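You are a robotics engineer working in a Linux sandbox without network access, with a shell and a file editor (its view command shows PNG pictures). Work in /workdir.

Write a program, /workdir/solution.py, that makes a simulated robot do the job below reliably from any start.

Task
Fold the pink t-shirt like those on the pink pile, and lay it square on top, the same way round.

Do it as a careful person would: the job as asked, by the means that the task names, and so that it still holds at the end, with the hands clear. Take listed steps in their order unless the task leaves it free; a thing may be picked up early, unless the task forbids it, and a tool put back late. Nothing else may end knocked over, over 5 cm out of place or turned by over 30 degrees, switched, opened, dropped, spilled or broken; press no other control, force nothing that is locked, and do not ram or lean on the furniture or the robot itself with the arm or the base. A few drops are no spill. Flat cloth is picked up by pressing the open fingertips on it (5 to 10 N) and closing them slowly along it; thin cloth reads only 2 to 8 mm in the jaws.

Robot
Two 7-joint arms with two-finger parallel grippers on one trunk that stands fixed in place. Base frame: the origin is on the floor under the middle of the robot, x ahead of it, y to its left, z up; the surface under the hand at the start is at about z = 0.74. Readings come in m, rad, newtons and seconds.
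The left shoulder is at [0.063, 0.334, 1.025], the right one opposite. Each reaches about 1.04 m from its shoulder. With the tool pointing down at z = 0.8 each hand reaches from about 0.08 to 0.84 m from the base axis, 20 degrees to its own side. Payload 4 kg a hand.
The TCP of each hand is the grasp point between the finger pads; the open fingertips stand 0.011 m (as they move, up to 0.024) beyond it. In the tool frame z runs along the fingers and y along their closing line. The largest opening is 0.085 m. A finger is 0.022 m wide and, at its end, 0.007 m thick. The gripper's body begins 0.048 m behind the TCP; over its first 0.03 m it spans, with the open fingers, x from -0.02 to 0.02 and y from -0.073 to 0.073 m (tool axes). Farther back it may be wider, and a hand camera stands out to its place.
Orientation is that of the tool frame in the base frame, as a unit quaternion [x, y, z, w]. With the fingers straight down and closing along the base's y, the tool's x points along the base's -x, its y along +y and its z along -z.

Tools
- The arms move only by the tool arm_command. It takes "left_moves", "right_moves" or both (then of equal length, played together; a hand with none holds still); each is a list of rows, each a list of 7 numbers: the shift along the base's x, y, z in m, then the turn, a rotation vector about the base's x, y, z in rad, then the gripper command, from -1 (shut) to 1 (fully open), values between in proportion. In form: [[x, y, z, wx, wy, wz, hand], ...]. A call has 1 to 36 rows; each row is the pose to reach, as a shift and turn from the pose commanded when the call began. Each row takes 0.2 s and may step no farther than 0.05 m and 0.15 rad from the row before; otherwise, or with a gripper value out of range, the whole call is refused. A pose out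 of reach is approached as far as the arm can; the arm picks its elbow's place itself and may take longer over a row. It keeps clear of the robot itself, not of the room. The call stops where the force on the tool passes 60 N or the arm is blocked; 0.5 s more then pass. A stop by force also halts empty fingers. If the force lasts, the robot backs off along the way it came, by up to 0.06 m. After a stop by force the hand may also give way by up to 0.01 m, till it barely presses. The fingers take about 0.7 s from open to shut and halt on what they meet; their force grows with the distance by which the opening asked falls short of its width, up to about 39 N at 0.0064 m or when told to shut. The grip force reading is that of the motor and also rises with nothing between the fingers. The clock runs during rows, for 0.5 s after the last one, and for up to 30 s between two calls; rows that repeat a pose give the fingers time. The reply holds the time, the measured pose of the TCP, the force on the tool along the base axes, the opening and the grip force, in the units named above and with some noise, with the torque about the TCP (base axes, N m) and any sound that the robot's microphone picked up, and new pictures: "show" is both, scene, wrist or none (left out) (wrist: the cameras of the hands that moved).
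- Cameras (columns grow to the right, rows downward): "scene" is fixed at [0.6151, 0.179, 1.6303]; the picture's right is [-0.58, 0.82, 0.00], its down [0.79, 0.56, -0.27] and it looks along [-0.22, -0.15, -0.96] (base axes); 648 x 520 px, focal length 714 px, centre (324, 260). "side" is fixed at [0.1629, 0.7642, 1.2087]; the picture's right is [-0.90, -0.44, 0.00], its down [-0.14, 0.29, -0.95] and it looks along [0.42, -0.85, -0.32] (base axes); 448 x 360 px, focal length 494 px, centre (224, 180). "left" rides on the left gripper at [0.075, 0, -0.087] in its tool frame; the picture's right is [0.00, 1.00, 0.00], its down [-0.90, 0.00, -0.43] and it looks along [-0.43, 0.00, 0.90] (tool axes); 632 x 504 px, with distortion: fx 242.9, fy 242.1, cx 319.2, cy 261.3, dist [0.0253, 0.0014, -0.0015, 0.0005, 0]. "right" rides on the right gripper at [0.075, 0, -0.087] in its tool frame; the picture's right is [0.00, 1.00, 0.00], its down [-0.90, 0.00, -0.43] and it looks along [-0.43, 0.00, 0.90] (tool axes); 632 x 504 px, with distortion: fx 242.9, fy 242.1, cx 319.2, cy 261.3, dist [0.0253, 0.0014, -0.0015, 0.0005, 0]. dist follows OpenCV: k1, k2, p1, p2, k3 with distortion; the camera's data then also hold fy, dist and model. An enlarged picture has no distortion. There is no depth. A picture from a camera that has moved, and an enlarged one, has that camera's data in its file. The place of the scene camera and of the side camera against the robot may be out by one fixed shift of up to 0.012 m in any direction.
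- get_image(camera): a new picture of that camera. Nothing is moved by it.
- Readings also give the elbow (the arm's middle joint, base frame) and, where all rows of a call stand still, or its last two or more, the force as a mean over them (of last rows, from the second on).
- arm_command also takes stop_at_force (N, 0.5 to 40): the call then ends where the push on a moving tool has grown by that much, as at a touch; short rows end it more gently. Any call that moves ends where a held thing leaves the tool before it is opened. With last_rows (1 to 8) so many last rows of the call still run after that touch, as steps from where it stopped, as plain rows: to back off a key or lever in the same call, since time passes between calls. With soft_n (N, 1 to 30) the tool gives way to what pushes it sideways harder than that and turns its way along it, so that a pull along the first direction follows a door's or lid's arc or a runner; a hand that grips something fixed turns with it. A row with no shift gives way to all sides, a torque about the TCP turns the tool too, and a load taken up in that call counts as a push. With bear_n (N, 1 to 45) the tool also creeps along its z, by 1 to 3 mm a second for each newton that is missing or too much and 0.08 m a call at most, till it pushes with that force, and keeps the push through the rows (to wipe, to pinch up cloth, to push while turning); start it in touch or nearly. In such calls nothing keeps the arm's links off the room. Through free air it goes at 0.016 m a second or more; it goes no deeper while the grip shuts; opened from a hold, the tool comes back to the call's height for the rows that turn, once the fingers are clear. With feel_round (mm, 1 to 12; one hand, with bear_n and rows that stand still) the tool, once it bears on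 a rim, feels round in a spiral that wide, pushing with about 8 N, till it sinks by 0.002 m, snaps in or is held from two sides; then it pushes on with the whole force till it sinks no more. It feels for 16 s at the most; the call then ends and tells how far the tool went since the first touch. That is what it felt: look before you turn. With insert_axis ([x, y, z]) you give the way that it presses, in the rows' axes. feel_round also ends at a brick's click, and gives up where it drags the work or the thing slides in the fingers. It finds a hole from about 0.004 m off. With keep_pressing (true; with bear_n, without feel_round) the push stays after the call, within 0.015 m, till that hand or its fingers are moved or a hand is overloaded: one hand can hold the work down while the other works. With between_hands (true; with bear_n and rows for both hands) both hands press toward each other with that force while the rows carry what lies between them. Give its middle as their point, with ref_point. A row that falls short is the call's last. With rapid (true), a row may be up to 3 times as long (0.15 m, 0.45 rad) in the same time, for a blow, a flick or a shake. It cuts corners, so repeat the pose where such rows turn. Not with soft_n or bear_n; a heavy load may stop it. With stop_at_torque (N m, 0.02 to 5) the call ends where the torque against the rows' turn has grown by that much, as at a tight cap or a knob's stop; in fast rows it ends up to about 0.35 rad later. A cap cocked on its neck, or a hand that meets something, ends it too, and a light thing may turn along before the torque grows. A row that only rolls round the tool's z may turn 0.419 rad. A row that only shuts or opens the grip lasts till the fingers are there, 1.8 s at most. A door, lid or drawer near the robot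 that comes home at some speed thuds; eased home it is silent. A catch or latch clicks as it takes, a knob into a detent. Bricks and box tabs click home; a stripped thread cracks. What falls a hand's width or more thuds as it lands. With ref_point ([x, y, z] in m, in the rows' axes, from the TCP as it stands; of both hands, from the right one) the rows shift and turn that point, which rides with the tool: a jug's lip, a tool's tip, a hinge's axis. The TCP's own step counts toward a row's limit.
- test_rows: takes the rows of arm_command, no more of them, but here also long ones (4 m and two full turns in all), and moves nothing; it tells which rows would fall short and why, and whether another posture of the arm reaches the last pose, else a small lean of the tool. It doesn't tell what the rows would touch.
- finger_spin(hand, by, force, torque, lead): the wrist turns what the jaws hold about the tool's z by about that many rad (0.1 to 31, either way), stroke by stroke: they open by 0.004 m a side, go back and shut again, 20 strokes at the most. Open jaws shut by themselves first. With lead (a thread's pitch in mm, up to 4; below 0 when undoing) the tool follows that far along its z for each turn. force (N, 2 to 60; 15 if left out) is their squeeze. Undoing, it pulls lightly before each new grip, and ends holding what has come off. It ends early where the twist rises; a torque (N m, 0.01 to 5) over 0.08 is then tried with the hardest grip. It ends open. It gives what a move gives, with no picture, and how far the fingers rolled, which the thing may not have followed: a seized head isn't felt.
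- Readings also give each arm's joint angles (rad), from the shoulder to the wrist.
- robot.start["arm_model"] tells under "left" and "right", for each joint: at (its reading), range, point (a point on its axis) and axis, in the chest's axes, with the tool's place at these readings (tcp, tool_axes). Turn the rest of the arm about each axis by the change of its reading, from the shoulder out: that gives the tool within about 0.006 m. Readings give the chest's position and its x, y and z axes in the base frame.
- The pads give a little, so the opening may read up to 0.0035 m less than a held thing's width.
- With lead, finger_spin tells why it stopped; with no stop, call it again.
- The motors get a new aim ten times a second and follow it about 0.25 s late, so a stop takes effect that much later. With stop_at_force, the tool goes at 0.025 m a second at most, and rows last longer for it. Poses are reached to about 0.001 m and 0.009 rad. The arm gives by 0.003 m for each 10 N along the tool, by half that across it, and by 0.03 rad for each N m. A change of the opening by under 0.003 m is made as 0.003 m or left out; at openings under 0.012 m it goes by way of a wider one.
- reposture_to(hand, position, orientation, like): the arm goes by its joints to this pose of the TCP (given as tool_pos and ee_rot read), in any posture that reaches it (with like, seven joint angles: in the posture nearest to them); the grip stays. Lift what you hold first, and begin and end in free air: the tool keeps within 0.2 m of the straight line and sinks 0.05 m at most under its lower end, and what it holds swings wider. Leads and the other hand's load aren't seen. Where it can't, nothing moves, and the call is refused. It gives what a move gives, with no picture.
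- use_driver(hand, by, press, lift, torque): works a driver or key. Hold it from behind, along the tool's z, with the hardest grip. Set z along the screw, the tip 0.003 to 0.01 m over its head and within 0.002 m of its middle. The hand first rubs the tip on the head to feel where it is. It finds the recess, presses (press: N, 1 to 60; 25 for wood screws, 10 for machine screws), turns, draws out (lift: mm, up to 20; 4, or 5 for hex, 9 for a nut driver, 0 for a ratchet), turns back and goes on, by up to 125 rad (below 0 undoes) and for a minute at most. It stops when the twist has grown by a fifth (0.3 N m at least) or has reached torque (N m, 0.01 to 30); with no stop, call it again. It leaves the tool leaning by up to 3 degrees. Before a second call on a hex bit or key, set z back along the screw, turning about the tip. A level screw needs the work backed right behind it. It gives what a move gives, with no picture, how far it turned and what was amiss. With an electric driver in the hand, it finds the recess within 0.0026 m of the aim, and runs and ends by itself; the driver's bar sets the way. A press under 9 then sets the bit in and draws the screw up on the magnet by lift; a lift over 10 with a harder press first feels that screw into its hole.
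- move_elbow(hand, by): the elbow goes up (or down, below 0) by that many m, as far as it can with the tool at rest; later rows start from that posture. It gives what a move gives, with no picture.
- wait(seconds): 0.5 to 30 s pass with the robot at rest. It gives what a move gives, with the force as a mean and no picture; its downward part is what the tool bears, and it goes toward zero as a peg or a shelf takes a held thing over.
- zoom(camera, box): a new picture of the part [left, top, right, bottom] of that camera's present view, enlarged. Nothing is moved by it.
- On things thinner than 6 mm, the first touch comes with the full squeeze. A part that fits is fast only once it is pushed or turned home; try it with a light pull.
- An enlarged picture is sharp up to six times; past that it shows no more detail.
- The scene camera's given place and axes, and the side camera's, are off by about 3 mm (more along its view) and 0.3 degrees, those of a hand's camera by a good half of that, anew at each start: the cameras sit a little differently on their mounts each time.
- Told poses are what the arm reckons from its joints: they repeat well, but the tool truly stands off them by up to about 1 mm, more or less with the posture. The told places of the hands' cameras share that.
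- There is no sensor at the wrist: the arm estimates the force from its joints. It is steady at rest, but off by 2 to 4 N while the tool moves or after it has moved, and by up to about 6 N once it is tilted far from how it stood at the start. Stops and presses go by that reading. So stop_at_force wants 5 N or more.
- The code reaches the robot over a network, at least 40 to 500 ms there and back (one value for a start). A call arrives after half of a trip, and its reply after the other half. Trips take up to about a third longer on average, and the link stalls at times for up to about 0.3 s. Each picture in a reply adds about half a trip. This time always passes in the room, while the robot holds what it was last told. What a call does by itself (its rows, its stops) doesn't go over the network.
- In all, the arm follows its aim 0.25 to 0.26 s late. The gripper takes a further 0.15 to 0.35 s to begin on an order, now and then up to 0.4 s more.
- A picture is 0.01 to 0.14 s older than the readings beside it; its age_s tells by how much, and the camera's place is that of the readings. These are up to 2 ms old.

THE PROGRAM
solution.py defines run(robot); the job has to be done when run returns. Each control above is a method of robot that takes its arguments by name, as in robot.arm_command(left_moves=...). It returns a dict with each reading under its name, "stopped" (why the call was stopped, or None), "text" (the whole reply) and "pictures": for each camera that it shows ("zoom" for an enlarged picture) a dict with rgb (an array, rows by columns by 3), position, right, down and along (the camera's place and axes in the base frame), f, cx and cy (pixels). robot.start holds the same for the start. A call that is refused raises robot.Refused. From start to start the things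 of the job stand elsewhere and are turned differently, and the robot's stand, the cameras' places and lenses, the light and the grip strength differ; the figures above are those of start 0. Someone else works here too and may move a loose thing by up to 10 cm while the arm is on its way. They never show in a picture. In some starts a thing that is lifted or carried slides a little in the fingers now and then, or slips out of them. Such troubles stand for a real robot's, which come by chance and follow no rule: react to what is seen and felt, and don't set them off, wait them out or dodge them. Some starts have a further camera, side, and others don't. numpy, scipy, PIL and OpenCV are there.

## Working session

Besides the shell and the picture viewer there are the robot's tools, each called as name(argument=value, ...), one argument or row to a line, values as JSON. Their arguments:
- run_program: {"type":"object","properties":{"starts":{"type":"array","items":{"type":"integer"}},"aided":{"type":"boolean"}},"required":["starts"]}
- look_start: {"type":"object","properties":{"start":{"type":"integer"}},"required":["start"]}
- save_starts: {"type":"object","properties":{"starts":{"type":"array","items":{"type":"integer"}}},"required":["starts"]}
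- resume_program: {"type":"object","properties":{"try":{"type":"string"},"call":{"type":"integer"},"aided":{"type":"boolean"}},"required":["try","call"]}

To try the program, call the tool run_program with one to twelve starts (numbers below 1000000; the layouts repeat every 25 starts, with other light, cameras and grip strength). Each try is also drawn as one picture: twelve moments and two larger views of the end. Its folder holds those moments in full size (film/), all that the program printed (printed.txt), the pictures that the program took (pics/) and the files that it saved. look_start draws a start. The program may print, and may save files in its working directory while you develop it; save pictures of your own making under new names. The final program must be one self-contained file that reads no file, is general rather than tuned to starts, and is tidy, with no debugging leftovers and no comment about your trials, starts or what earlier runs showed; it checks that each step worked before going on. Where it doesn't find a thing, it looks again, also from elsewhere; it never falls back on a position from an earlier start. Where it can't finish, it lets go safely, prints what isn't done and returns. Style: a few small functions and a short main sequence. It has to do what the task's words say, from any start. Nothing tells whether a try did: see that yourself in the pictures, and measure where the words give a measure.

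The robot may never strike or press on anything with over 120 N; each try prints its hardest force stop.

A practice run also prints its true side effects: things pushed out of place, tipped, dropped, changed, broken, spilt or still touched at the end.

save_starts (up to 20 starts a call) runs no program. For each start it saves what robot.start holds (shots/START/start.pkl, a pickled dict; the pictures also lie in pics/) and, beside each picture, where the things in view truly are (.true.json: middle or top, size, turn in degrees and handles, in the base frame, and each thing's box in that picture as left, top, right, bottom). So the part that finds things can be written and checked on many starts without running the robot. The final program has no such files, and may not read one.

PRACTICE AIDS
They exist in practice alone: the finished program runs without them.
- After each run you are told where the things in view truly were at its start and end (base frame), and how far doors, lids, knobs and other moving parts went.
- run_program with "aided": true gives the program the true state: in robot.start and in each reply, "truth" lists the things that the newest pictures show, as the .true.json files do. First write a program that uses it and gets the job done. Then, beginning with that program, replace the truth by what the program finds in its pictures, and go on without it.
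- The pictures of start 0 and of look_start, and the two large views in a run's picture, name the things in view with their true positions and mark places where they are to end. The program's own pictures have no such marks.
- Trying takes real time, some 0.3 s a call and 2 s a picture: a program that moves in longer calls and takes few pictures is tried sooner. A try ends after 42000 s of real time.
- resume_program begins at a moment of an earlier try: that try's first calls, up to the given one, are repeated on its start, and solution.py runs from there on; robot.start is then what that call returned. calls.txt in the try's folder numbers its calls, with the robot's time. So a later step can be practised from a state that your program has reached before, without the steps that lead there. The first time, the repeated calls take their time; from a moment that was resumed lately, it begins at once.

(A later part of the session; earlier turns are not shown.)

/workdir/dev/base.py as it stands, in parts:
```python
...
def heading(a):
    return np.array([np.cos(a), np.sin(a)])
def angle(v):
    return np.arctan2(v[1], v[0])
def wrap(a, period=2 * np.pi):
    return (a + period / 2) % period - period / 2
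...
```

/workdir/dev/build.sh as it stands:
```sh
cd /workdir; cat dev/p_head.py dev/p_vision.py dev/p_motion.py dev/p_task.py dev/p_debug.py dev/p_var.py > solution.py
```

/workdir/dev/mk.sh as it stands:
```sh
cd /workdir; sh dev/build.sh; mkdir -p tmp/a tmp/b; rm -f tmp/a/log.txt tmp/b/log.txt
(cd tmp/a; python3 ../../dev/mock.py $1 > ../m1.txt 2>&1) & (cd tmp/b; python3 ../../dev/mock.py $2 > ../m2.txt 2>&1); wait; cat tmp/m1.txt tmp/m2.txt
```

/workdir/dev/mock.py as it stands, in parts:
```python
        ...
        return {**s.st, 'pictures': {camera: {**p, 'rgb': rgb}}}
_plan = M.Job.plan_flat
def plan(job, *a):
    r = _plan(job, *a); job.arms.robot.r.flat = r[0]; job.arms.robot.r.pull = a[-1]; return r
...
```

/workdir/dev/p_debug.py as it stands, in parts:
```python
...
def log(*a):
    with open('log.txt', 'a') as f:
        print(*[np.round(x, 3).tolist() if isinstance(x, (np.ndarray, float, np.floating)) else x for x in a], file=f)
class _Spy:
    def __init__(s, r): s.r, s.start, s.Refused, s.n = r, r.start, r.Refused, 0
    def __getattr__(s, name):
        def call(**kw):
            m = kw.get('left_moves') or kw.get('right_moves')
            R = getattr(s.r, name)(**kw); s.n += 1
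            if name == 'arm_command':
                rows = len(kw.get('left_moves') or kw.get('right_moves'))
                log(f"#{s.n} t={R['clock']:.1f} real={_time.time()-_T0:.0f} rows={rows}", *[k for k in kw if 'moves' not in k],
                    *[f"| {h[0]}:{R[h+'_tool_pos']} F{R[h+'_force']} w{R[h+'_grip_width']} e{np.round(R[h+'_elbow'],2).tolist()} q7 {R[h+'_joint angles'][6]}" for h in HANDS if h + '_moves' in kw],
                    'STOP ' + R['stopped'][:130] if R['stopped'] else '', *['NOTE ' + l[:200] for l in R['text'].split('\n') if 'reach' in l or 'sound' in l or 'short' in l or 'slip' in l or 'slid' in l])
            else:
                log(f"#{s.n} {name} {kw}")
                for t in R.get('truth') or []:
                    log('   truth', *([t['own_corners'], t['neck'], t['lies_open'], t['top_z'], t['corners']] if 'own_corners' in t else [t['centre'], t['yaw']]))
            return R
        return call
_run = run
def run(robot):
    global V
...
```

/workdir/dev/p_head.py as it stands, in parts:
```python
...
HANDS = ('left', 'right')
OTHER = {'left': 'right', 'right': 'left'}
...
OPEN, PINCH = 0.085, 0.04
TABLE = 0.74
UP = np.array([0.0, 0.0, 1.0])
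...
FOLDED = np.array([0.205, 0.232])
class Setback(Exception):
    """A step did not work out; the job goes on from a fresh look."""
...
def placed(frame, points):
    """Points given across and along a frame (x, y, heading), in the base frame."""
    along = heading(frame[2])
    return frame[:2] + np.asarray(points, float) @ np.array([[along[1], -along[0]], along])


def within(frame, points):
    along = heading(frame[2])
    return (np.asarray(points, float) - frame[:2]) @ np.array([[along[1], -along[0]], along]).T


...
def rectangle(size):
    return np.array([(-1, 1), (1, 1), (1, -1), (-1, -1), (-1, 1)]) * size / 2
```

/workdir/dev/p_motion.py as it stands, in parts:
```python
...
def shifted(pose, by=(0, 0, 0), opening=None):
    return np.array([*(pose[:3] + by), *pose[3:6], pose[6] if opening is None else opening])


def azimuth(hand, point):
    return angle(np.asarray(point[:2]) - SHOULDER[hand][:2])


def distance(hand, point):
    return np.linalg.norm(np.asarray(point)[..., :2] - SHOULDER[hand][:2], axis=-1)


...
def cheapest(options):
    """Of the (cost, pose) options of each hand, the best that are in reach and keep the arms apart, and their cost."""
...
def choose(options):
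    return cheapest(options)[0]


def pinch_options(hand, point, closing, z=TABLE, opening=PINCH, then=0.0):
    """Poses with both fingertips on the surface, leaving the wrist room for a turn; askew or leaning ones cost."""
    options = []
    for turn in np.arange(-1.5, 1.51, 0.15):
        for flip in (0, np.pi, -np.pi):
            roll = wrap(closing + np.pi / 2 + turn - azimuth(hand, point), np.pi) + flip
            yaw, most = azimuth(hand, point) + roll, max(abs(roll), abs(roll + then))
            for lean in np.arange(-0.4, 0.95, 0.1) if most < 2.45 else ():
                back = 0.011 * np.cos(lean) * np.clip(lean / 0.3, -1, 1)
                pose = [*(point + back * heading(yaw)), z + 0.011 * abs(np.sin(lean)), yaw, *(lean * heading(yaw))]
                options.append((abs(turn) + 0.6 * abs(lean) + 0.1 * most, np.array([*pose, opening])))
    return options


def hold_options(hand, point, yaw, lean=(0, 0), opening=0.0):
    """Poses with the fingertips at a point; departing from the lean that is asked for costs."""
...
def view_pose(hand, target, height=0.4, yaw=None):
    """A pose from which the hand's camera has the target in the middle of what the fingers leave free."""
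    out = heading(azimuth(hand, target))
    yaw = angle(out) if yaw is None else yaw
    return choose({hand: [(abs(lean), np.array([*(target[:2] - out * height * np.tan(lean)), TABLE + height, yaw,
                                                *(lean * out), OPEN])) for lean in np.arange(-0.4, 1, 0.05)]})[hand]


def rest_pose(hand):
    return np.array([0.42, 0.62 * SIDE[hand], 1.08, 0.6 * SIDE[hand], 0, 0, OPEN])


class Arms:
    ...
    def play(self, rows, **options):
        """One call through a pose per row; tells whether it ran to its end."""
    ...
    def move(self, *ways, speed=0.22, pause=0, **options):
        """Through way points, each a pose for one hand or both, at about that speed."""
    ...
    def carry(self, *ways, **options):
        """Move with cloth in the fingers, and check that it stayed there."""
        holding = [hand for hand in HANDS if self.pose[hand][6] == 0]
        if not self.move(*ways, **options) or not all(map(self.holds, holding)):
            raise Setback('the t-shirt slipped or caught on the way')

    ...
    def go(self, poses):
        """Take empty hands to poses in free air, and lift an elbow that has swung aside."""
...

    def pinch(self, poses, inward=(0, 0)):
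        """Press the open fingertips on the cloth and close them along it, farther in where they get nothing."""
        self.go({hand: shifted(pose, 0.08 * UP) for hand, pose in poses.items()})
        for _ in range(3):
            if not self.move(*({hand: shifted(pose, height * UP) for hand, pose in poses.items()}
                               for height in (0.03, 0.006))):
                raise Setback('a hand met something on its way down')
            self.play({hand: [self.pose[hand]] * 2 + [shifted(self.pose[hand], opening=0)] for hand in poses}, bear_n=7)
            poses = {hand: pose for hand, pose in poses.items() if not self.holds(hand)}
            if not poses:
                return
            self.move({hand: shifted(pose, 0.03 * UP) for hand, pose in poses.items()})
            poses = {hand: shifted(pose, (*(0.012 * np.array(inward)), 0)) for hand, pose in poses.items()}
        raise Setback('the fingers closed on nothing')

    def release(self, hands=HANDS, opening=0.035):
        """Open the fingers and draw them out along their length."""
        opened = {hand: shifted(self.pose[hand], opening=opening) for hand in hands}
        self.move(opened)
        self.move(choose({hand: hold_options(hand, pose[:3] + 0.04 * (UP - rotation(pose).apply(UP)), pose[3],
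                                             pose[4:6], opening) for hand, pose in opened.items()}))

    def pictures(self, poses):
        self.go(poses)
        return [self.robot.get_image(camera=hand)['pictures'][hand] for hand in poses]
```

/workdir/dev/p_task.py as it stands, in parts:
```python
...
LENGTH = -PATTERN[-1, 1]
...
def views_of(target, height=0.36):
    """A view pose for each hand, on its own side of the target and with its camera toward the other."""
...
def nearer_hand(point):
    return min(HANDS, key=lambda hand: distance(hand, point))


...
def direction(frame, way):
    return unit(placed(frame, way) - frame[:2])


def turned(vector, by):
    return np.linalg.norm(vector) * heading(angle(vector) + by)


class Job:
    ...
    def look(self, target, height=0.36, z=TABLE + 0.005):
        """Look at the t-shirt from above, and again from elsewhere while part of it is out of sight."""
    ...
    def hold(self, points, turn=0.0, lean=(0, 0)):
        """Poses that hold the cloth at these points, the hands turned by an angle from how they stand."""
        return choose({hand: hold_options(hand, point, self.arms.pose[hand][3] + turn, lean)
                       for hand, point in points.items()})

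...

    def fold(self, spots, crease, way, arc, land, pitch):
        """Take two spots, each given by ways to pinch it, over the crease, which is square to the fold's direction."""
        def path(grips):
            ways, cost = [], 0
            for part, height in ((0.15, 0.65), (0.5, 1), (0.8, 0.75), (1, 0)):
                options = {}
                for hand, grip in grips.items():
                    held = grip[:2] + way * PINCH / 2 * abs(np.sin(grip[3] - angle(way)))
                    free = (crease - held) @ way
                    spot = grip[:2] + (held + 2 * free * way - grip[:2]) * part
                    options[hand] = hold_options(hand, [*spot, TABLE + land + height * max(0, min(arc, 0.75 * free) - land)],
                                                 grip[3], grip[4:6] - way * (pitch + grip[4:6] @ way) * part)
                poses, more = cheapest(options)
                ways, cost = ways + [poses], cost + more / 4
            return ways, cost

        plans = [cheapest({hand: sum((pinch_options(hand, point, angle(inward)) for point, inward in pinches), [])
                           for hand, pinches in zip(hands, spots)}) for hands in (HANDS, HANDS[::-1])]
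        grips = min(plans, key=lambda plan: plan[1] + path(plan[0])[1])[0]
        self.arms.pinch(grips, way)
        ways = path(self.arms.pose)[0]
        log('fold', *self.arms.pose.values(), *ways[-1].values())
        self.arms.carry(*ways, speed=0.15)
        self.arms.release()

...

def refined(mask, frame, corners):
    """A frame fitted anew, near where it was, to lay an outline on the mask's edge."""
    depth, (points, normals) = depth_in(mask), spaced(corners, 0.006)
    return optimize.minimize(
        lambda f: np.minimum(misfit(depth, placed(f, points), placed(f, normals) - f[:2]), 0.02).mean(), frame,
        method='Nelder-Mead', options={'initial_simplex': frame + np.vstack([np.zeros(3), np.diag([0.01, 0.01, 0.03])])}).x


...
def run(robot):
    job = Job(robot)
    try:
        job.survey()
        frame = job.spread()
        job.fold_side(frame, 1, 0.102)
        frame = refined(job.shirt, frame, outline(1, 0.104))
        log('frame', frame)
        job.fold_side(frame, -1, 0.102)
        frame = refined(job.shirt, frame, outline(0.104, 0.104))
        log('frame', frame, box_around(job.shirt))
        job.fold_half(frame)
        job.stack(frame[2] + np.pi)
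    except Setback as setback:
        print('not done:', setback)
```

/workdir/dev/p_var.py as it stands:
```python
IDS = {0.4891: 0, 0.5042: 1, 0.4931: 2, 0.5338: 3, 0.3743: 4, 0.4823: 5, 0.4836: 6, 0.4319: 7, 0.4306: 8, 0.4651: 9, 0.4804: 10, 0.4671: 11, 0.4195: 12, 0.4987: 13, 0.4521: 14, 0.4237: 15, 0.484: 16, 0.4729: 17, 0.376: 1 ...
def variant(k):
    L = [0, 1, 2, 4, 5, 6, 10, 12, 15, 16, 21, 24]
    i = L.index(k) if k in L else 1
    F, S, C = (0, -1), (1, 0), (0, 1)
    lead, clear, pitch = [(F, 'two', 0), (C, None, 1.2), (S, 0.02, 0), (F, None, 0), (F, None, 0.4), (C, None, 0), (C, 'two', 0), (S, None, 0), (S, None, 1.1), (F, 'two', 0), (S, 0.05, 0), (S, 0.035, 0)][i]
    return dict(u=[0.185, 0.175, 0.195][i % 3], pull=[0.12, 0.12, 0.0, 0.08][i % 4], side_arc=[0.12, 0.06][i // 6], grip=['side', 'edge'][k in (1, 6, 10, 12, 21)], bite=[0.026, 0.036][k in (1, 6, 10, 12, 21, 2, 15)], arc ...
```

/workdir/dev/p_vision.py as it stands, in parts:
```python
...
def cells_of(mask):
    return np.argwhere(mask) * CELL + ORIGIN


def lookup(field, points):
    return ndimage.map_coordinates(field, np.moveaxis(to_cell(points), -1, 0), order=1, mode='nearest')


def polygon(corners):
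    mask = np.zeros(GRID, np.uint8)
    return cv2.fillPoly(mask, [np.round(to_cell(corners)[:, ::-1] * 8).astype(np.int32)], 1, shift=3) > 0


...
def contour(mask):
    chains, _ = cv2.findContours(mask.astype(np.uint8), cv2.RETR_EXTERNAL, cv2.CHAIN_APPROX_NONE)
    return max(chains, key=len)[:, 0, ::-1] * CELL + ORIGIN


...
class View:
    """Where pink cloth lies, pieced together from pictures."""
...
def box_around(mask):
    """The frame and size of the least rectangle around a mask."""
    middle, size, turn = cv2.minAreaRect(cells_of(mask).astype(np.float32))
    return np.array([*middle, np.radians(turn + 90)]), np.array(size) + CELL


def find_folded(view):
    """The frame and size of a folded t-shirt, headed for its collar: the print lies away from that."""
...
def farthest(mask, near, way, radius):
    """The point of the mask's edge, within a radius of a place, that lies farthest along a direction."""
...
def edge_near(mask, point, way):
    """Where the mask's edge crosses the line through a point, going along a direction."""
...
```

```bash
cd /workdir && cp dev/p_task.py dev/old_task_009.py && python3 - <<'EOF'
import re
p='dev/p_task.py'; s=open(p).read()
a=s.index("    def fold(self, spots, crease"); b=s.index("def refined(mask")
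new='''    def fold(self, points, creases, way, arc, land, pitch):
        """Take two points of an edge over their creases, which are square to the fold's direction."""
        def path(grips, hands, behind):
            ways, cost = [], 0
            for part, height in ((0.15, 0.6), (0.5, 1), (0.8, 0.7), (1, 0)):
                options = {}
                for hand, crease in zip(hands, creases):
                    grip = grips[hand]
                    held = grip[:2] + way * behind
                    free = (crease - held) @ way
                    spot = grip[:2] + (held + 2 * free * way - grip[:2]) * part
                    options[hand] = hold_options(hand, [*spot, TABLE + land + height * max(0, min(arc, 0.8 * free) - land)],
                                                 grip[3], grip[4:6] - way * (pitch + grip[4:6] @ way) * part)
                poses, more = cheapest(options)
                ways, cost = ways + [poses], cost + more / 4
            return ways, cost

        plans = [(*cheapest({hand: pinch_options(hand, point, angle(way), askew=3) for hand, point in zip(hands, points)}), hands)
                 for hands in (HANDS, HANDS[::-1])]
        grips, _, hands = min(plans, key=lambda plan: plan[1] + path(plan[0], plan[2], PINCH / 2)[1])
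        self.arms.pinch(grips, way, V['sweep'])
        ways = path(self.arms.pose, hands, PINCH / 2 * (1 - V['sweep']))[0]
        log('fold', *self.arms.pose.values(), *ways[-1].values())
        self.arms.carry(*ways, speed=0.15)
        self.arms.release()

    def fold_side(self, frame, side, width):
        out, along = direction(frame, (side, 0)), heading(frame[2])
        cuff = farthest(self.shirt, placed(frame, (side * 0.25, -0.16)), out, 0.13)
        sleeve = edge_near(self.shirt, cuff - 0.025 * along, out)
        hem = edge_near(self.shirt, placed(frame, (side * 0.125, -LENGTH)), -along)
        corner = edge_near(self.shirt, hem + 0.04 * out + 0.025 * along, out)
        log('side', side, within(frame, [cuff, sleeve, hem, corner]))
        self.fold([sleeve - 0.005 * out, corner - 0.003 * out], placed(frame, [(side * width, 0), (side * V['taper'], 0)]),
                  -out, 0.11, 0.018, V['pitch'])
        self.look(placed(frame, (0, -LENGTH / 2)))

    def fold_half(self, frame):
        along = heading(frame[2])
        if V['half'] == 'collar':
            points = [edge_near(self.shirt, placed(frame, (side * 0.08, -0.02)), along) - 0.014 * along for side in (-1, 1)]
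            self.fold(points, placed(frame, [(0, -LENGTH / 2 - 0.002)] * 2), -along, V['arc'], 0.028, 0.5)
            self.look(placed(frame, (0, -0.75 * LENGTH)), 0.33, TABLE + 0.015)
            return frame[2]
        points = [edge_near(self.shirt, placed(frame, (side * 0.075, -LENGTH)), -along) + 0.008 * along for side in (-1, 1)]
        self.fold(points, placed(frame, [(0, -LENGTH / 2 - 0.008)] * 2), along, V['arc'], 0.028, 0.5)
        self.look(placed(frame, (0, -0.25 * LENGTH)), 0.33, TABLE + 0.015)
        return frame[2] + np.pi

    def packet(self, way):
        """The frame of the folded t-shirt, headed for its fold, and the points to take it by there."""
        packet, size = box_around(self.shirt)
        quarters = np.round(wrap(way - packet[2]) / (np.pi / 2))
        packet[2], size = wrap(packet[2] + quarters * np.pi / 2), size[::-1] if quarters % 2 else size
        out = heading(packet[2])
        log('packet', packet, size)
        return packet, np.array([edge_near(self.shirt, placed(packet, (across, size[1] / 2)), out) - V['bite'] * out
                                 for across in (-0.078, 0.078)])

    def swing_round(self, way, needed):
        """Drag the folded t-shirt by its fold through part of the turn that it needs."""
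        packet, points = self.packet(way)
        room, plans = self.room(), []
        spots = within(packet, points)

        def frame_at(turn, radius=0.1):
            pivot = placed(packet, (-radius * np.sign(turn), 0))
            return np.array([*(pivot + turned(packet[:2] - pivot, turn)), packet[2] + turn])

        hands = HANDS if points[0, 1] > points[1, 1] else HANDS[::-1]
        for turn in (-1.9, -1.6, -1.3, 1.3, 1.6, 1.9):
            end, rest = frame_at(turn), wrap(needed - packet[2] - turn)
            grips, cost = cheapest({h: pinch_options(h, p, packet[2], then=turn, askew=3) for h, p in zip(hands, points)})
            cost += cheapest({h: hold_options(h, [*p, TABLE + 0.02], grips[h][3] + turn) for h, p in zip(hands, placed(end, spots))})[1]
            cost += cheapest({h: pinch_options(h, p, end[2], then=rest, askew=3) for h, p in zip(hands[::-1], placed(end, spots))})[1]
            cost += 30 * max(0, 0.03 - lookup(room, placed(end, rectangle(FOLDED))).min()) + 0.3 * abs(rest)
            plans.append((cost, turn, grips))
        cost, turn, grips = min(plans, key=lambda plan: plan[0])
        log('swing', turn, np.array([plan[0] for plan in plans]))
        self.arms.pinch(grips, -heading(packet[2]), V['sweep'])
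        spots = {hand: within(packet, self.arms.pose[hand][:2]) for hand in HANDS}
        self.arms.carry(*(self.hold({h: np.array([*placed(frame_at(turn * part), spots[h]), TABLE + z]) for h in HANDS}, turn * part)
                          for part, z in ((0.08, 0.025), (0.25, 0.03), (0.5, 0.03), (0.75, 0.03), (0.92, 0.025), (1, 0.015))), speed=0.15)
        self.arms.release()
        self.look(frame_at(turn)[:2], 0.33, TABLE + 0.015)
        return packet[2] + turn

    def spin_round(self, way, needed):
        packet, _ = self.packet(way)
        hand, arms = nearer_hand(packet), self.arms
        turn = 2.6 * np.sign(wrap(needed - packet[2]))
        yaw = azimuth(hand, packet) - turn / 2
        pose = np.array([*packet[:2], TABLE + 0.08, yaw, 0, 0, OPEN])
        arms.go({hand: pose, OTHER[hand]: rest_pose(OTHER[hand])})
        arms.move({hand: shifted(pose, -0.08 * UP)})
        arms.play({hand: [arms.pose[hand]] * 4}, bear_n=V['press'])
        arms.move({hand: arms.pose[hand] + (0, 0, 0, turn, 0, 0, 0)}, bear_n=V['press'])
        arms.move({hand: shifted(arms.pose[hand], 0.08 * UP)})
        self.look(packet[:2], 0.33, TABLE + 0.015)
        return packet[2] + turn

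    def find_pile(self):
        hand = nearer_hand(self.pile)
        close = self.arms.pictures({OTHER[hand]: rest_pose(OTHER[hand]), hand: view_pose(hand, self.pile[:2], 0.3)})[1]
        view = View([close], self.pile[3])
        view.cloth &= polygon(placed(self.pile, rectangle(FOLDED + 0.2)))
        self.pile[:3] = find_folded(view)[0]
        log('pile', self.pile)

    def push_pile(self, by):
        """Slide the pile sideways, to its left for a positive distance, with the spread fingers of the right hand."""
        arms, way = self.arms, direction(self.pile, (-np.sign(by), 0))

        def at(travel, z=TABLE + 0.006):
            point = self.pile[:2] + way * (travel - FOLDED[0] / 2 - 0.014)
            yaw = azimuth('right', point) + wrap(angle(-way) - azimuth('right', point))
            return choose({'right': [(abs(lean - 0.5 * (by < 0)), np.array([*(point - way * 0.013 * np.sin(lean)), z - 0.013 * np.cos(lean) + 0.011 * abs(np.sin(lean)), yaw, *(lean * way), OPEN]))
                                     for lean in np.arange(-0.6, 1, 0.05)]})

        arms.go({'left': rest_pose('left'), **at(-0.03, TABLE + 0.14)})
        if not arms.move(at(-0.03)) or not arms.move(at(abs(by) / 2), at(abs(by)), at(abs(by) - 0.03), speed=0.1):
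            raise Setback('the pile would not slide')
        arms.move(at(abs(by) - 0.04, TABLE + 0.14))
        self.pile[:2] += abs(by) * way

    def stack(self, way, flip):
        """Hang the folded t-shirt by its fold and lay it on the pile."""
        arms, level = self.arms, self.pile[3] + 0.01
        packet, points = self.packet(way)
        hands = HANDS if flip else HANDS[::-1]
        turn = wrap(self.pile[2] + np.pi * (not flip) - packet[2])
        arms.pinch(choose({h: pinch_options(h, p, packet[2], then=turn, askew=3) for h, p in zip(hands, points)}), -heading(packet[2]), V['sweep'])
        spots = {hand: within(packet, arms.pose[hand][:2]) * (1, 0) for hand in HANDS}
        now = np.mean([arms.pose[hand][:2] for hand in HANDS], axis=0)
        inside, along = V['bite'] + PINCH / 2, heading(self.pile[2])
        hanging = FOLDED[1] - inside
        end = placed(self.pile, (0, inside - FOLDED[1] / 2 - 0.005))
        begin, top = end + (hanging + V['drag']) * along, level + hanging + 0.035

        def at(middle, z, part, lean=0.0):
            frame = np.array([*middle, packet[2] + turn * part])
            return self.hold({h: np.array([*placed(frame, spots[h]), z]) for h in HANDS}, turn * part, lean * along)

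        over = now - 0.08 * heading(packet[2])
        arms.carry(at(now, TABLE + 0.08, 0), at(over, top - 0.02, 0),
                   *(at(over + (begin - over) * part, top, part) for part in (0.25, 0.5, 0.75, 1)), speed=0.2, pause=2)
        arms.carry(*(at(begin + (end - begin) * part, level + (top - level) * height + 0.012, 1, V['lay'] * lean)
                     for part, height, lean in ((0.25, 0.76, 0.3), (0.6, 0.36, 0.7), (0.9, 0.05, 1), (1, 0, 1))), speed=0.15)
        arms.release()
        arms.pictures(views_of(self.pile[:2] + (0, 0.1), 0.36))
        arms.pictures({'left': rest_pose('left'), 'right': view_pose('right', self.pile[:2], 0.33)})


'''
s=s[:a]+new+s[b:]
a=s.index("        job.fold_half(frame)"); b=s.index("    except Setback as setback")
s=s[:a]+'''        flip = V['half'] == 'hem'
        way = job.fold_half(frame)
        needed = job.pile[2] + np.pi * (not flip)
        way = job.swing_round(way, needed) if V['turn'] == 'hop' else job.spin_round(way, needed)
        job.find_pile()
        home = job.pile.copy()
        pushes = [by for by in np.arange(0, 0.4, 0.01) if distance('left', placed(home, (-0.08 - by, 0.15))) < 0.97]
        by = pushes[0] if pushes else 0.3
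        if by > 0:
            job.push_pile(by)
            job.find_pile()
        job.stack(way, flip)
        if by > 0:
            job.push_pile(-within(job.pile, home[:2])[0])
            job.arms.pictures({'right': view_pose('right', job.pile[:2], 0.33)})
'''+s[b:]
open(p,'w').write(s)

p='dev/p_motion.py'; s=open(p).read()
s=s.replace("opening=PINCH, then=0.0):","opening=PINCH, then=0.0, askew=1.0):").replace("options.append((abs(turn) + 0.6","options.append((askew * abs(turn) + 0.6")
s=s.replace("def pinch(self, poses, inward=(0, 0)):","def pinch(self, poses, inward=(0, 0), sweep=0):")
s=s.replace("""            self.play({hand: [self.pose[hand]] * 2 + [shifted(self.pose[hand], opening=0)] for hand in poses}, bear_n=7)
""","""            rows = {}
            for hand in poses:
                pose, closing = self.pose[hand], heading(self.pose[hand][3] + np.pi / 2)
                shift = np.array([*(closing * (closing @ inward) * PINCH / 2), 0])
                rows[hand] = [pose] * 2 + [shifted(pose, part * shift, 0) for part in ((0.1, 0.5, 1, 1) if sweep else (0,))]
            self.play(rows, bear_n=7)
""")
open(p,'w').write(s)

p='dev/p_debug.py'; s=open(p).read()
s=s.replace("""                for t in R.get('truth') or []:
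                    log('   truth', *([t['own_corners'], t['neck'], t['lies_open'], t['top_z'], t['corners']] if 'own_corners' in t else [t['centre'], t['yaw']]))
""","""                for t in R.get('truth') or []:
                    if 't-shirt' in t.get('name', ''):
                        line = [t['own_corners'], t['neck'], t['lies_open'], t['top_z'], t['corners']] if 'own_corners' in t else [t.get('centre'), t.get('yaw')]
                        if str(line) not in s.said:
                            s.said.add(str(line)); log('   truth', *line)
""").replace("s.r, s.start, s.Refused, s.n = r, r.start, r.Refused, 0","s.r, s.start, s.Refused, s.n, s.said = r, r.start, r.Refused, 0, set()")
open(p,'w').write(s)

p='dev/p_var.py'; s=open(p).read()
s=s[:s.index('def variant')]+'''def variant(k):
    L = [0, 1, 2, 4, 5, 6, 10, 12, 15, 16, 18, 21]
    i = L.index(k) if k in L else 1
    return dict(u=[0.185, 0.2, 0.215][i % 3], pull=0.12, half=['hem', 'collar'][i % 2], arc=[0.15, 0.15, 0.11, 0.18][i % 4], sweep=int(k not in (2, 6, 15, 16)),
                taper=[0.102, 0.09][i // 3 % 2], pitch=[0.6, 0.9][i // 6], turn='spin' if k in (5, 6, 16) else 'hop', press=[6, 12][k == 6],
                bite=[0.008, 0.016][i // 2 % 2], drag=[0.04, 0.07][i // 4 % 2], lay=[0.0, 0.4][i // 6])
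'''
open(p,'w').write(s)
EOF
python3 -c "
import json
print(json.load(open('shots/0/pics/000_scene.true.json'))['things'][0].keys(), [t.get('name') for t in json.load(open('shots/0/pics/000_scene.true.json'))['things']])"
python3 - <<'EOF'
p='/workdir/dev/mock.py'; s=open(p).read()
s=s.replace("_plan = M.Job.plan_flat","""_push = M.Job.push_pile
def push(job, by):
    _push(job, by); job.arms.robot.r.pile[:2] = job.pile[:2]; print('   pushed', by)
M.Job.push_pile = push
_spin = M.Job.spin_round
def spin(job, way, needed):
    m = job.arms.robot.r; look = job.look; job.look = lambda *a: None; r = _spin(job, way, needed); job.look = look
    c = M.cells_of(m.shirt).mean(axis=0); m.shirt = M.polygon(M.placed(np.array([*c, r]), M.within(np.array([*c, way]), M.contour(m.shirt)))); m.stage += 1
    job.look(c); return r
M.Job.spin_round = spin
_plan = M.Job.plan_flat""")
open(p,'w').write(s)
EOF
sh dev/mk.sh "0 1 2 4 5 6" "10 12 15 16 18 21"
```

```text
dict_keys(['name', 'centre', 'corners', 'top_z', 'own_corners', 'lies_open', 'neck', 'box']) ['pink t-shirt', 'folded pink t-shirt']
== start 0
   pile err [0. 0.] clock 153 stage 8 pics 29 cpu 14
== start 1
   !! stage 8 t 146.0 slack -0.012 gap 0.235 [0.42 0.62 1.08] [ 0.45 -0.41  1.07]
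   pile err [-0.02  0.  ] clock 149 stage 8 pics 29 cpu 14
== start 2
   !! q7 right -2.93
   !! q7 right -2.93
   !! q7 right -2.93
   !! q7 right -2.93
   !! q7 right -2.93
   !! q7 right -2.93
   !! q7 right -2.93
   !! q7 right -2.9
   !! q7 right -2.88
   !! q7 right -2.86
   !! q7 right -2.83
   !! q7 right -2.8
   !! q7 right -2.78
   !! q7 left -2.76
   !! q7 left -2.86
   !! q7 left -2.86
   !! q7 left -2.86
   !! q7 left -2.86
   !! q7 left -2.86
   !! q7 left -2.86
   !! q7 left -2.86
   !! q7 left -2.86
   !! q7 left -2.86
   !! q7 left -2.86
   !! q7 left -2.86
   !! q7 left -2.86
   !! q7 left -2.86
   !! q7 left -2.86
   !! q7 left -2.86
   !! q7 left -2.86
   !! q7 left -2.86
   !! q7 left -2.86
   !! q7 left -2.86
   !! q7 left -2.86
   !! q7 left -2.85
   pile err [ 0. -0.] clock 149 stage 8 pics 29 cpu 14
== start 4
   !! stage 0 t 6.6 slack -0.026 gap 0.173 [ 0.42 -0.31  1.14] [ 0.42 -0.62  1.08]
   !! stage 3 t 64.6 slack -0.002 gap 0.01 [ 0.4  -0.32  0.82] [ 0.69 -0.41  0.82]
   pushed 0.27
   !! q7 right 2.78
   !! q7 right 2.78
   !! q7 right 2.78
   !! q7 right 2.78
   !! q7 right 2.78
   !! q7 right 2.78
   !! q7 right 2.78
   !! q7 right 2.78
   !! q7 right 2.78
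   !! q7 right 2.78
   !! q7 right 2.78
   !! q7 right 2.78
   !! q7 right 2.78
   !! q7 right 2.78
   pushed -0.27021000605678464
   pile err [ 0.04 -0.03] clock 177 stage 8 pics 32 cpu 14
== start 5
   pile err [0. 0.] clock 150 stage 8 pics 29 cpu 13
== start 6
   !! stage 6 t 102.4 slack -0.006 gap 0.069 [0.44 0.17 1.07] [ 0.44 -0.17  1.07]
   !! q7 left -2.77
   !! q7 left -2.83
   !! q7 left -2.9
   !! q7 left -2.96
   !! q7 left -2.97
   !! q7 left -2.98
   !! q7 left -2.99
   !! q7 left -3.0
   !! q7 left -3.01
   !! q7 left -3.01
   !! q7 left -3.01
   !! q7 left -3.01
   !! q7 left -3.01
   !! q7 left -3.01
   !! q7 left -3.01
   !! q7 left -3.0
   !! q7 left -3.0
   !! q7 left -2.77
   pile err [ 0. -0.] clock 146 stage 8 pics 29 cpu 13
== start 10
   !! q7 left -2.8
   !! q7 left -2.8
   !! q7 left -2.8
   !! q7 left -2.81
   !! q7 left -2.81
   !! q7 left -2.81
   !! q7 left -2.81
   !! q7 left -2.82
   !! q7 left -2.82
   !! q7 left -2.82
   !! q7 left -2.82
   !! q7 left -2.82
   !! q7 left -2.82
   !! q7 left -2.82
   !! q7 left -2.82
   !! q7 left -2.82
   !! q7 left -2.82
   !! q7 left -2.82
   !! q7 left -2.82
   !! q7 left -2.82
   !! q7 left -2.82
   !! q7 left -2.82
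   !! q7 left -2.82
   !! q7 left -2.82
   pile err [0. 0.] clock 153 stage 8 pics 29 cpu 14
== start 12
   !! stage 0 t 0.0 slack -0.008 gap 0.253 [0.48 0.3  1.22] [ 0.48 -0.3   1.22]
   !! stage 7 t 130.6 slack -0.043 gap 0.035 [ 0.42 -0.    0.83] [ 0.57 -0.01  0.82]
   pile err [0. 0.] clock 162 stage 8 pics 29 cpu 14
== start 15
   pile err [0. 0.] clock 152 stage 8 pics 29 cpu 14
== start 16
   !! stage 6 t 104.0 slack -0.008 gap 0.093 [0.46 0.28 1.07] [ 0.44 -0.08  1.07]
   !! stage 7 t 124.2 slack -0.015 gap 0.035 [0.31 0.11 0.82] [ 0.38 -0.02  0.82]
   pile err [0. 0.] clock 147 stage 8 pics 29 cpu 12
== start 18
   !! stage 0 t 6.2 slack -0.009 gap 0.309 [ 0.48 -0.13  1.14] [ 0.42 -0.62  1.08]
   !! q7 right -2.77
   !! q7 right -2.77
   !! q7 right -2.77
   !! q7 right -2.77
   !! q7 right -2.77
   !! q7 right -2.77
   !! q7 right -2.76
   !! q7 right -2.75
   pushed 0.17
   !! stage 7 t 138.8 slack -0.016 gap 0.034 [0.53 0.16 0.83] [0.68 0.2  0.82]
   !! q7 right -2.79
   !! q7 right -2.86
   !! q7 right -2.93
   !! q7 right -3.0
   !! q7 right -3.01
   !! q7 right -3.01
   !! q7 right -3.01
   !! q7 right -3.01
   !! q7 right -3.0
   !! q7 right -3.01
   !! q7 right -3.01
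   !! q7 right -3.01
   !! q7 right -3.0
   !! q7 right -3.0
   !! q7 right -3.0
   !! q7 right -3.0
   !! q7 right -3.0
   !! q7 right -2.78
   pushed -0.16999995708465576
   pile err [ 0.02 -0.01] clock 179 stage 8 pics 32 cpu 15
== start 21
   !! stage 0 t 6.8 slack -0.035 gap 0.127 [ 0.35 -0.28  1.14] [ 0.42 -0.62  1.08]
   !! stage 6 t 106.4 slack -0.014 gap 0.075 [0.37 0.08 1.07] [ 0.42 -0.27  1.07]
   pushed 0.17
   !! stage 7 t 140.6 slack -0.011 gap 0.028 [0.53 0.11 0.82] [0.39 0.11 0.82]
   !! stage 7 t 153.6 slack 0.013 gap 0.005 [ 0.28 -0.57  0.8 ] [ 0.3  -0.72  0.8 ]
   !! stage 8 t 159.4 slack 0.021 gap 0.007 [ 0.34 -0.26  1.1 ] [ 0.37 -0.71  1.1 ]
   !! stage 8 t 163.6 slack -0.031 gap 0.186 [0.42 0.62 1.08] [ 0.37 -0.63  1.07]
   !! stage 8 t 166.4 slack -0.013 gap 0.488 [0.42 0.62 1.08] [ 0.35 -0.48  0.87]
   !! q7 right 2.76
   pushed -0.17014509430943459
   pile err [-0. -0.] clock 180 stage 8 pics 32 cpu 14
```

```bash
cd /workdir && python3 -c "
import pickle; s=pickle.load(open('shots/0/start.pkl','rb')); print([j['range'] for j in s['arm_model']['left']['joints']] if 'joints' in s['arm_model']['left'] else s['arm_model']['left'])" | cut -c1-400; cat tmp/a/log.txt tmp/b/log.txt | grep -E '^(variant|swing|fold|packet)' | sed -e 's/, 0.0\]/]/g' | cut -c1-175 | head -64
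```

```text
{'at': [0.58643, 0.43703, 1.13272, 1.46625, -0.39479, 1.4865, -2.60037], 'range': [[-3.05433, 3.05433], [-2.19911, 2.19911], [-3.05433, 3.05433], [0.03491, 2.53073], [-3.05433, 3.05433], [-2.04204, 2.04204], [-3.05433, 3.05433]], 'point': [[0.06, 0.33, -0.1284], [0.063, 0.3345, 0.0], [0.1407, 0.2905, 0.1906], [0.2177, 0.2361, 0.3788], [0.3985, 0.3381, 0.3588], [0.489, 0.3924, 0.3499], [0.4891, 0.3
variant 0 {'u': 0.185, 'pull': 0.12, 'half': 'hem', 'arc': 0.15, 'sweep': 1, 'taper': 0.102, 'pitch': 0.6, 'turn': 'hop', 'press': 6, 'bite': 0.008, 'drag': 0.04, 'lay': 0.0}
fold [0.387, -0.021, 0.746, -0.001, -0.0, -0.0] [0.673, -0.104, 0.746, -0.001, 0.0, -0.0] [0.387, 0.059, 0.758, -0.001, -0.0, -0.6] [0.673, 0.141, 0.758, -0.001, 0.394, -0.093
fold [0.677, 0.349, 0.746, -0.006, -0.0, -0.0] [0.387, 0.265, 0.746, -0.006, 0.0, -0.0] [0.675, 0.098, 0.758, -0.006, 0.097, 0.364] [0.386, 0.185, 0.758, -0.006, 0.004, 0.6]
fold [0.389, 0.188, 0.749, 1.564, -0.002, -0.3] [0.389, 0.052, 0.747, 1.564, 0.001, 0.1] [0.794, 0.185, 0.768, 1.564, 0.086, -0.416] [0.792, 0.049, 0.768, 1.564, 0.209, 0.476]
packet [0.713, 0.12, 3.128] [0.212, 0.243]
swing 1.6 [5.541, 5.332, 4.89, 2.166, 2.148, 3.473]
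packet [0.611, 0.021, -1.551] [0.205, 0.25]
variant 1 {'u': 0.2, 'pull': 0.12, 'half': 'collar', 'arc': 0.15, 'sweep': 1, 'taper': 0.102, 'pitch': 0.6, 'turn': 'hop', 'press': 6, 'bite': 0.008, 'drag': 0.04, 'lay': 0.0}
fold [0.367, -0.141, 0.746, -0.001, -0.0, -0.0] [0.655, -0.226, 0.746, -0.001, 0.0, 0.0] [0.367, -0.061, 0.758, -0.001, -0.0, -0.6] [0.655, 0.023, 0.758, -0.001, 0.171, -0.297
fold [0.657, 0.228, 0.746, -0.001, -0.0, 0.0] [0.366, 0.145, 0.746, -0.001, 0.0, 0.0] [0.657, -0.022, 0.758, -0.001, 0.172, 0.297] [0.366, 0.061, 0.758, -0.001, 0.0, 0.6]
fold [0.77, 0.067, 0.751, -1.424, 0.073, -0.495] [0.77, -0.068, 0.751, 1.418, 0.076, 0.494] [0.386, 0.068, 0.768, -1.424, 0.267, -0.505] [0.385, -0.067, 0.768, 1.418, 0.27, 0.
packet [0.458, 0.001] [0.208, 0.238]
swing -1.6 [1.933, 1.916, 1.946, 2.24, 2.223, 2.262]
packet [0.558, -0.102, -1.605] [0.206, 0.243]
variant 2 {'u': 0.215, 'pull': 0.12, 'half': 'hem', 'arc': 0.11, 'sweep': 0, 'taper': 0.102, 'pitch': 0.6, 'turn': 'hop', 'press': 6, 'bite': 0.016, 'drag': 0.04, 'lay': 0.0}
fold [0.397, -0.081, 0.746, -0.001, 0.0, 0.0] [0.687, -0.167, 0.746, -0.001, 0.0, 0.0] [0.397, 0.019, 0.758, -0.001, -0.001, -0.6] [0.687, 0.104, 0.758, -0.001, 0.245, -0.028]
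fold [0.687, 0.328, 0.746, -0.002, 0.0, 0.0] [0.397, 0.246, 0.746, -0.002, 0.0, 0.0] [0.687, 0.054, 0.758, -0.002, 0.183, 0.318] [0.397, 0.138, 0.758, -0.002, 0.001, 0.6]
fold [0.38, 0.151, 0.746, 1.578, -0.0, 0.0] [0.38, 0.001, 0.746, -1.564, 0.0, -0.0] [0.802, 0.154, 0.768, 1.578, 0.18, -0.169] [0.805, 0.004, 0.768, -1.564, 0.228, 0.329]
packet [0.719, 0.082, -3.142] [0.23, 0.252]
swing 1.3 [4.784, 4.933, 3.909, 2.816, 2.898, 3.739]
packet [0.624, 0.009, -1.842] [0.227, 0.259]
variant 4 {'u': 0.185, 'pull': 0.12, 'half': 'collar', 'arc': 0.18, 'sweep': 1, 'taper': 0.09, 'pitch': 0.6, 'turn': 'hop', 'press': 6, 'bite': 0.016, 'drag': 0.04, 'lay': 0.0
fold [0.404, -0.301, 0.748, -0.0, 0.2, -0.0] [0.692, -0.386, 0.748, -0.0, 0.2, -0.0] [0.404, -0.197, 0.758, -0.0, 0.2, -0.6] [0.692, -0.137, 0.758, -0.0, 0.2, -0.6]
fold [0.407, -0.016, 0.749, 0.001, 0.3, 0.0] [0.69, 0.067, 0.748, 0.001, 0.2, 0.0] [0.408, -0.112, 0.758, 0.001, 0.3, 0.6] [0.69, -0.171, 0.758, 0.001, 0.2, 0.6]
fold [0.802, -0.091, 0.755, -1.273, 0.264, -0.86] [0.803, -0.224, 0.752, 1.268, 0.179, 0.573] [0.413, -0.09, 0.768, -1.273, 0.498, -0.861] [0.411, -0.223, 0.768, 1.268, 0.311,
packet [0.487, -0.157, -0.01] [0.202, 0.239]
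swing 1.9 [2.531, 2.666, 3.503, 2.17, 2.029, 1.826]
packet [0.583, -0.025, 1.886] [0.2, 0.243]
variant 5 {'u': 0.2, 'pull': 0.12, 'half': 'hem', 'arc': 0.15, 'sweep': 1, 'taper': 0.09, 'pitch': 0.6, 'turn': 'spin', 'press': 6, 'bite': 0.008, 'drag': 0.07, 'lay': 0.0}
fold [0.684, -0.068, 0.748, 0.001, 0.2, 0.0] [0.393, 0.017, 0.748, 0.001, 0.2, 0.0] [0.684, 0.185, 0.758, 0.001, 0.2, -0.6] [0.393, 0.125, 0.758, 0.001, 0.2, -0.6]
fold [0.686, 0.387, 0.749, 0.002, 0.3, 0.001] [0.394, 0.305, 0.748, 0.002, 0.2, 0.0] [0.686, 0.149, 0.758, 0.002, 0.299, 0.601] [0.394, 0.205, 0.758, 0.002, 0.199, 0.6]
fold [0.389, 0.224, 0.749, 1.575, 0.001, -0.3] [0.39, 0.089, 0.747, 1.575, -0.0, 0.1] [0.794, 0.226, 0.768, 1.575, 0.095, -0.39] [0.795, 0.09, 0.768, 1.575, 0.192, 0.699]
packet [0.713, 0.164, -3.142] [0.202, 0.244]
packet [0.705, 0.166, -0.544] [0.203, 0.25]
variant 6 {'u': 0.215, 'pull': 0.12, 'half': 'collar', 'arc': 0.15, 'sweep': 0, 'taper': 0.09, 'pitch': 0.6, 'turn': 'spin', 'press': 12, 'bite': 0.008, 'drag': 0.07, 'lay': 0
fold [0.327, -0.161, 0.746, -0.001, -0.0, 0.0] [0.615, -0.246, 0.746, -0.001, -0.0, 0.0] [0.327, -0.037, 0.758, -0.001, -0.0, -0.6] [0.615, 0.023, 0.758, -0.001, 0.084, -0.346
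fold [0.617, 0.248, 0.746, -0.005, -0.0, 0.0] [0.327, 0.166, 0.746, -0.005, -0.0, 0.0] [0.615, -0.025, 0.758, -0.005, 0.087, 0.345] [0.326, 0.036, 0.758, -0.005, 0.003, 0.6]
fold [0.749, 0.069, 0.749, -1.571, -0.0, -0.3] [0.749, -0.07, 0.749, -1.571, 0.0, 0.3] [0.348, 0.069, 0.768, -1.571, 0.353, -0.164] [0.348, -0.07, 0.768, -1.571, 0.28, 0.296]
packet [0.425, -0.0] [0.214, 0.244]
packet [0.426, 0.0, 2.599] [0.218, 0.252]
variant 10 {'u': 0.185, 'pull': 0.12, 'half': 'hem', 'arc': 0.11, 'sweep': 1, 'taper': 0.102, 'pitch': 0.9, 'turn': 'hop', 'press': 6, 'bite': 0.016, 'drag': 0.07, 'lay': 0.4}
fold [0.583, -0.004, 0.746, -0.001, 0.0, 0.0] [0.297, 0.079, 0.746, -0.001, 0.0, -0.0] [0.583, 0.241, 0.758, -0.001, -0.001, -0.9] [0.297, 0.159, 0.758, -0.001, 0.127, -0.229]
fold [0.587, 0.448, 0.746, -0.003, 0.0, 0.0] [0.279, 0.379, 0.75, 2.389, -0.292, 0.273] [0.586, 0.199, 0.758, -0.003, 0.003, 0.9] [0.279, 0.269, 0.758, 2.389, -0.256, 0.995]
fold [0.3, 0.289, 0.755, -1.571, -0.0, -0.9] [0.3, 0.146, 0.746, 1.571, 0.0, 0.0] [0.705, 0.289, 0.768, -1.571, -0.101, -0.928] [0.705, 0.146, 0.768, 1.571, -0.02, 0.759]
packet [0.623, 0.22, -3.142] [0.21, 0.244]
swing 1.6 [5.771, 5.884, 6.357, 2.14, 2.047, 2.271]
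packet [0.522, 0.119, -1.541] [0.206, 0.249]
variant 12 {'u': 0.2, 'pull': 0.12, 'half': 'collar', 'arc': 0.18, 'sweep': 1, 'taper': 0.102, 'pitch': 0.9, 'turn': 'hop', 'press': 6, 'bite': 0.016, 'drag': 0.07, 'lay': 0.4
fold [0.595, -0.026, 0.746, -0.001, 0.0, 0.0] [0.307, 0.059, 0.746, -0.001, 0.0, -0.0] [0.595, 0.223, 0.758, -0.001, -0.001, -0.9] [0.307, 0.139, 0.758, -0.001, 0.045, -0.411]
fold [0.597, 0.428, 0.746, -0.001, 0.0, 0.0] [0.289, 0.362, 0.749, 2.391, -0.219, 0.205] [0.597, 0.178, 0.758, -0.001, 0.001, 0.9] [0.288, 0.245, 0.758, 2.391, -0.182, 0.993]
fold [0.708, 0.28, 0.746, 1.568, -0.0, 0.0] [0.708, 0.128, 0.753, 1.568, 0.002, 0.7] [0.327, 0.281, 0.768, 1.568, 0.01, 0.097] [0.327, 0.129, 0.768, 1.568, 0.502, 0.699]
packet [0.399, 0.2, -0.011] [0.208, 0.238]
swing -1.6 [3.329, 2.7, 2.996, 4.086, 3.468, 3.003]
packet [0.498, 0.097, -1.601] [0.206, 0.244]
variant 15 {'u': 0.215, 'pull': 0.12, 'half': 'hem', 'arc': 0.15, 'sweep': 0, 'taper': 0.102, 'pitch': 0.9, 'turn': 'hop', 'press': 6, 'bite': 0.008, 'drag': 0.04, 'lay': 0.4}
fold [0.397, -0.121, 0.746, -0.001, 0.0, 0.0] [0.685, -0.206, 0.746, -0.001, 0.0, -0.0] [0.397, -0.021, 0.758, -0.001, -0.001, -0.9] [0.685, 0.063, 0.758, -0.001, 0.337, -0.28
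fold [0.687, 0.288, 0.746, -0.005, 0.0, 0.0] [0.397, 0.206, 0.746, -0.005, 0.0, -0.0] [0.686, 0.015, 0.758, -0.005, 0.36, 0.517] [0.396, 0.1, 0.758, -0.005, 0.004, 0.9]
fold [0.379, 0.115, 0.746, 1.573, -0.0, 0.0] [0.379, -0.035, 0.746, -1.569, 0.0, -0.0] [0.804, 0.116, 0.768, 1.573, 0.171, -0.199] [0.804, -0.034, 0.768, -1.569, 0.149, 0.461]
packet [0.718, 0.04, -3.142] [0.226, 0.254]
swing 1.3 [5.147, 4.976, 4.142, 2.031, 4.019, 5.907]
packet [0.622, -0.032, -1.84] [0.225, 0.26]
variant 16 {'u': 0.185, 'pull': 0.12, 'half': 'collar', 'arc': 0.15, 'sweep': 0, 'taper': 0.09, 'pitch': 0.9, 'turn': 'spin', 'press': 6, 'bite': 0.008, 'drag': 0.04, 'lay': 0
fold [0.642, -0.146, 0.748, -0.001, 0.2, -0.0] [0.354, -0.061, 0.748, -0.001, 0.2, -0.0] [0.642, 0.123, 0.758, -0.001, 0.199, -0.9] [0.354, 0.063, 0.758, -0.001, 0.199, -0.9]
fold [0.637, 0.348, 0.746, -0.005, 0.0, -0.0] [0.347, 0.266, 0.746, -0.005, 0.0, -0.0] [0.635, 0.075, 0.758, -0.005, 0.187, 0.617] [0.346, 0.136, 0.758, -0.005, 0.005, 0.9]
```

```bash
cd /workdir
sh dev/build.sh
```

```text
(no output)
```

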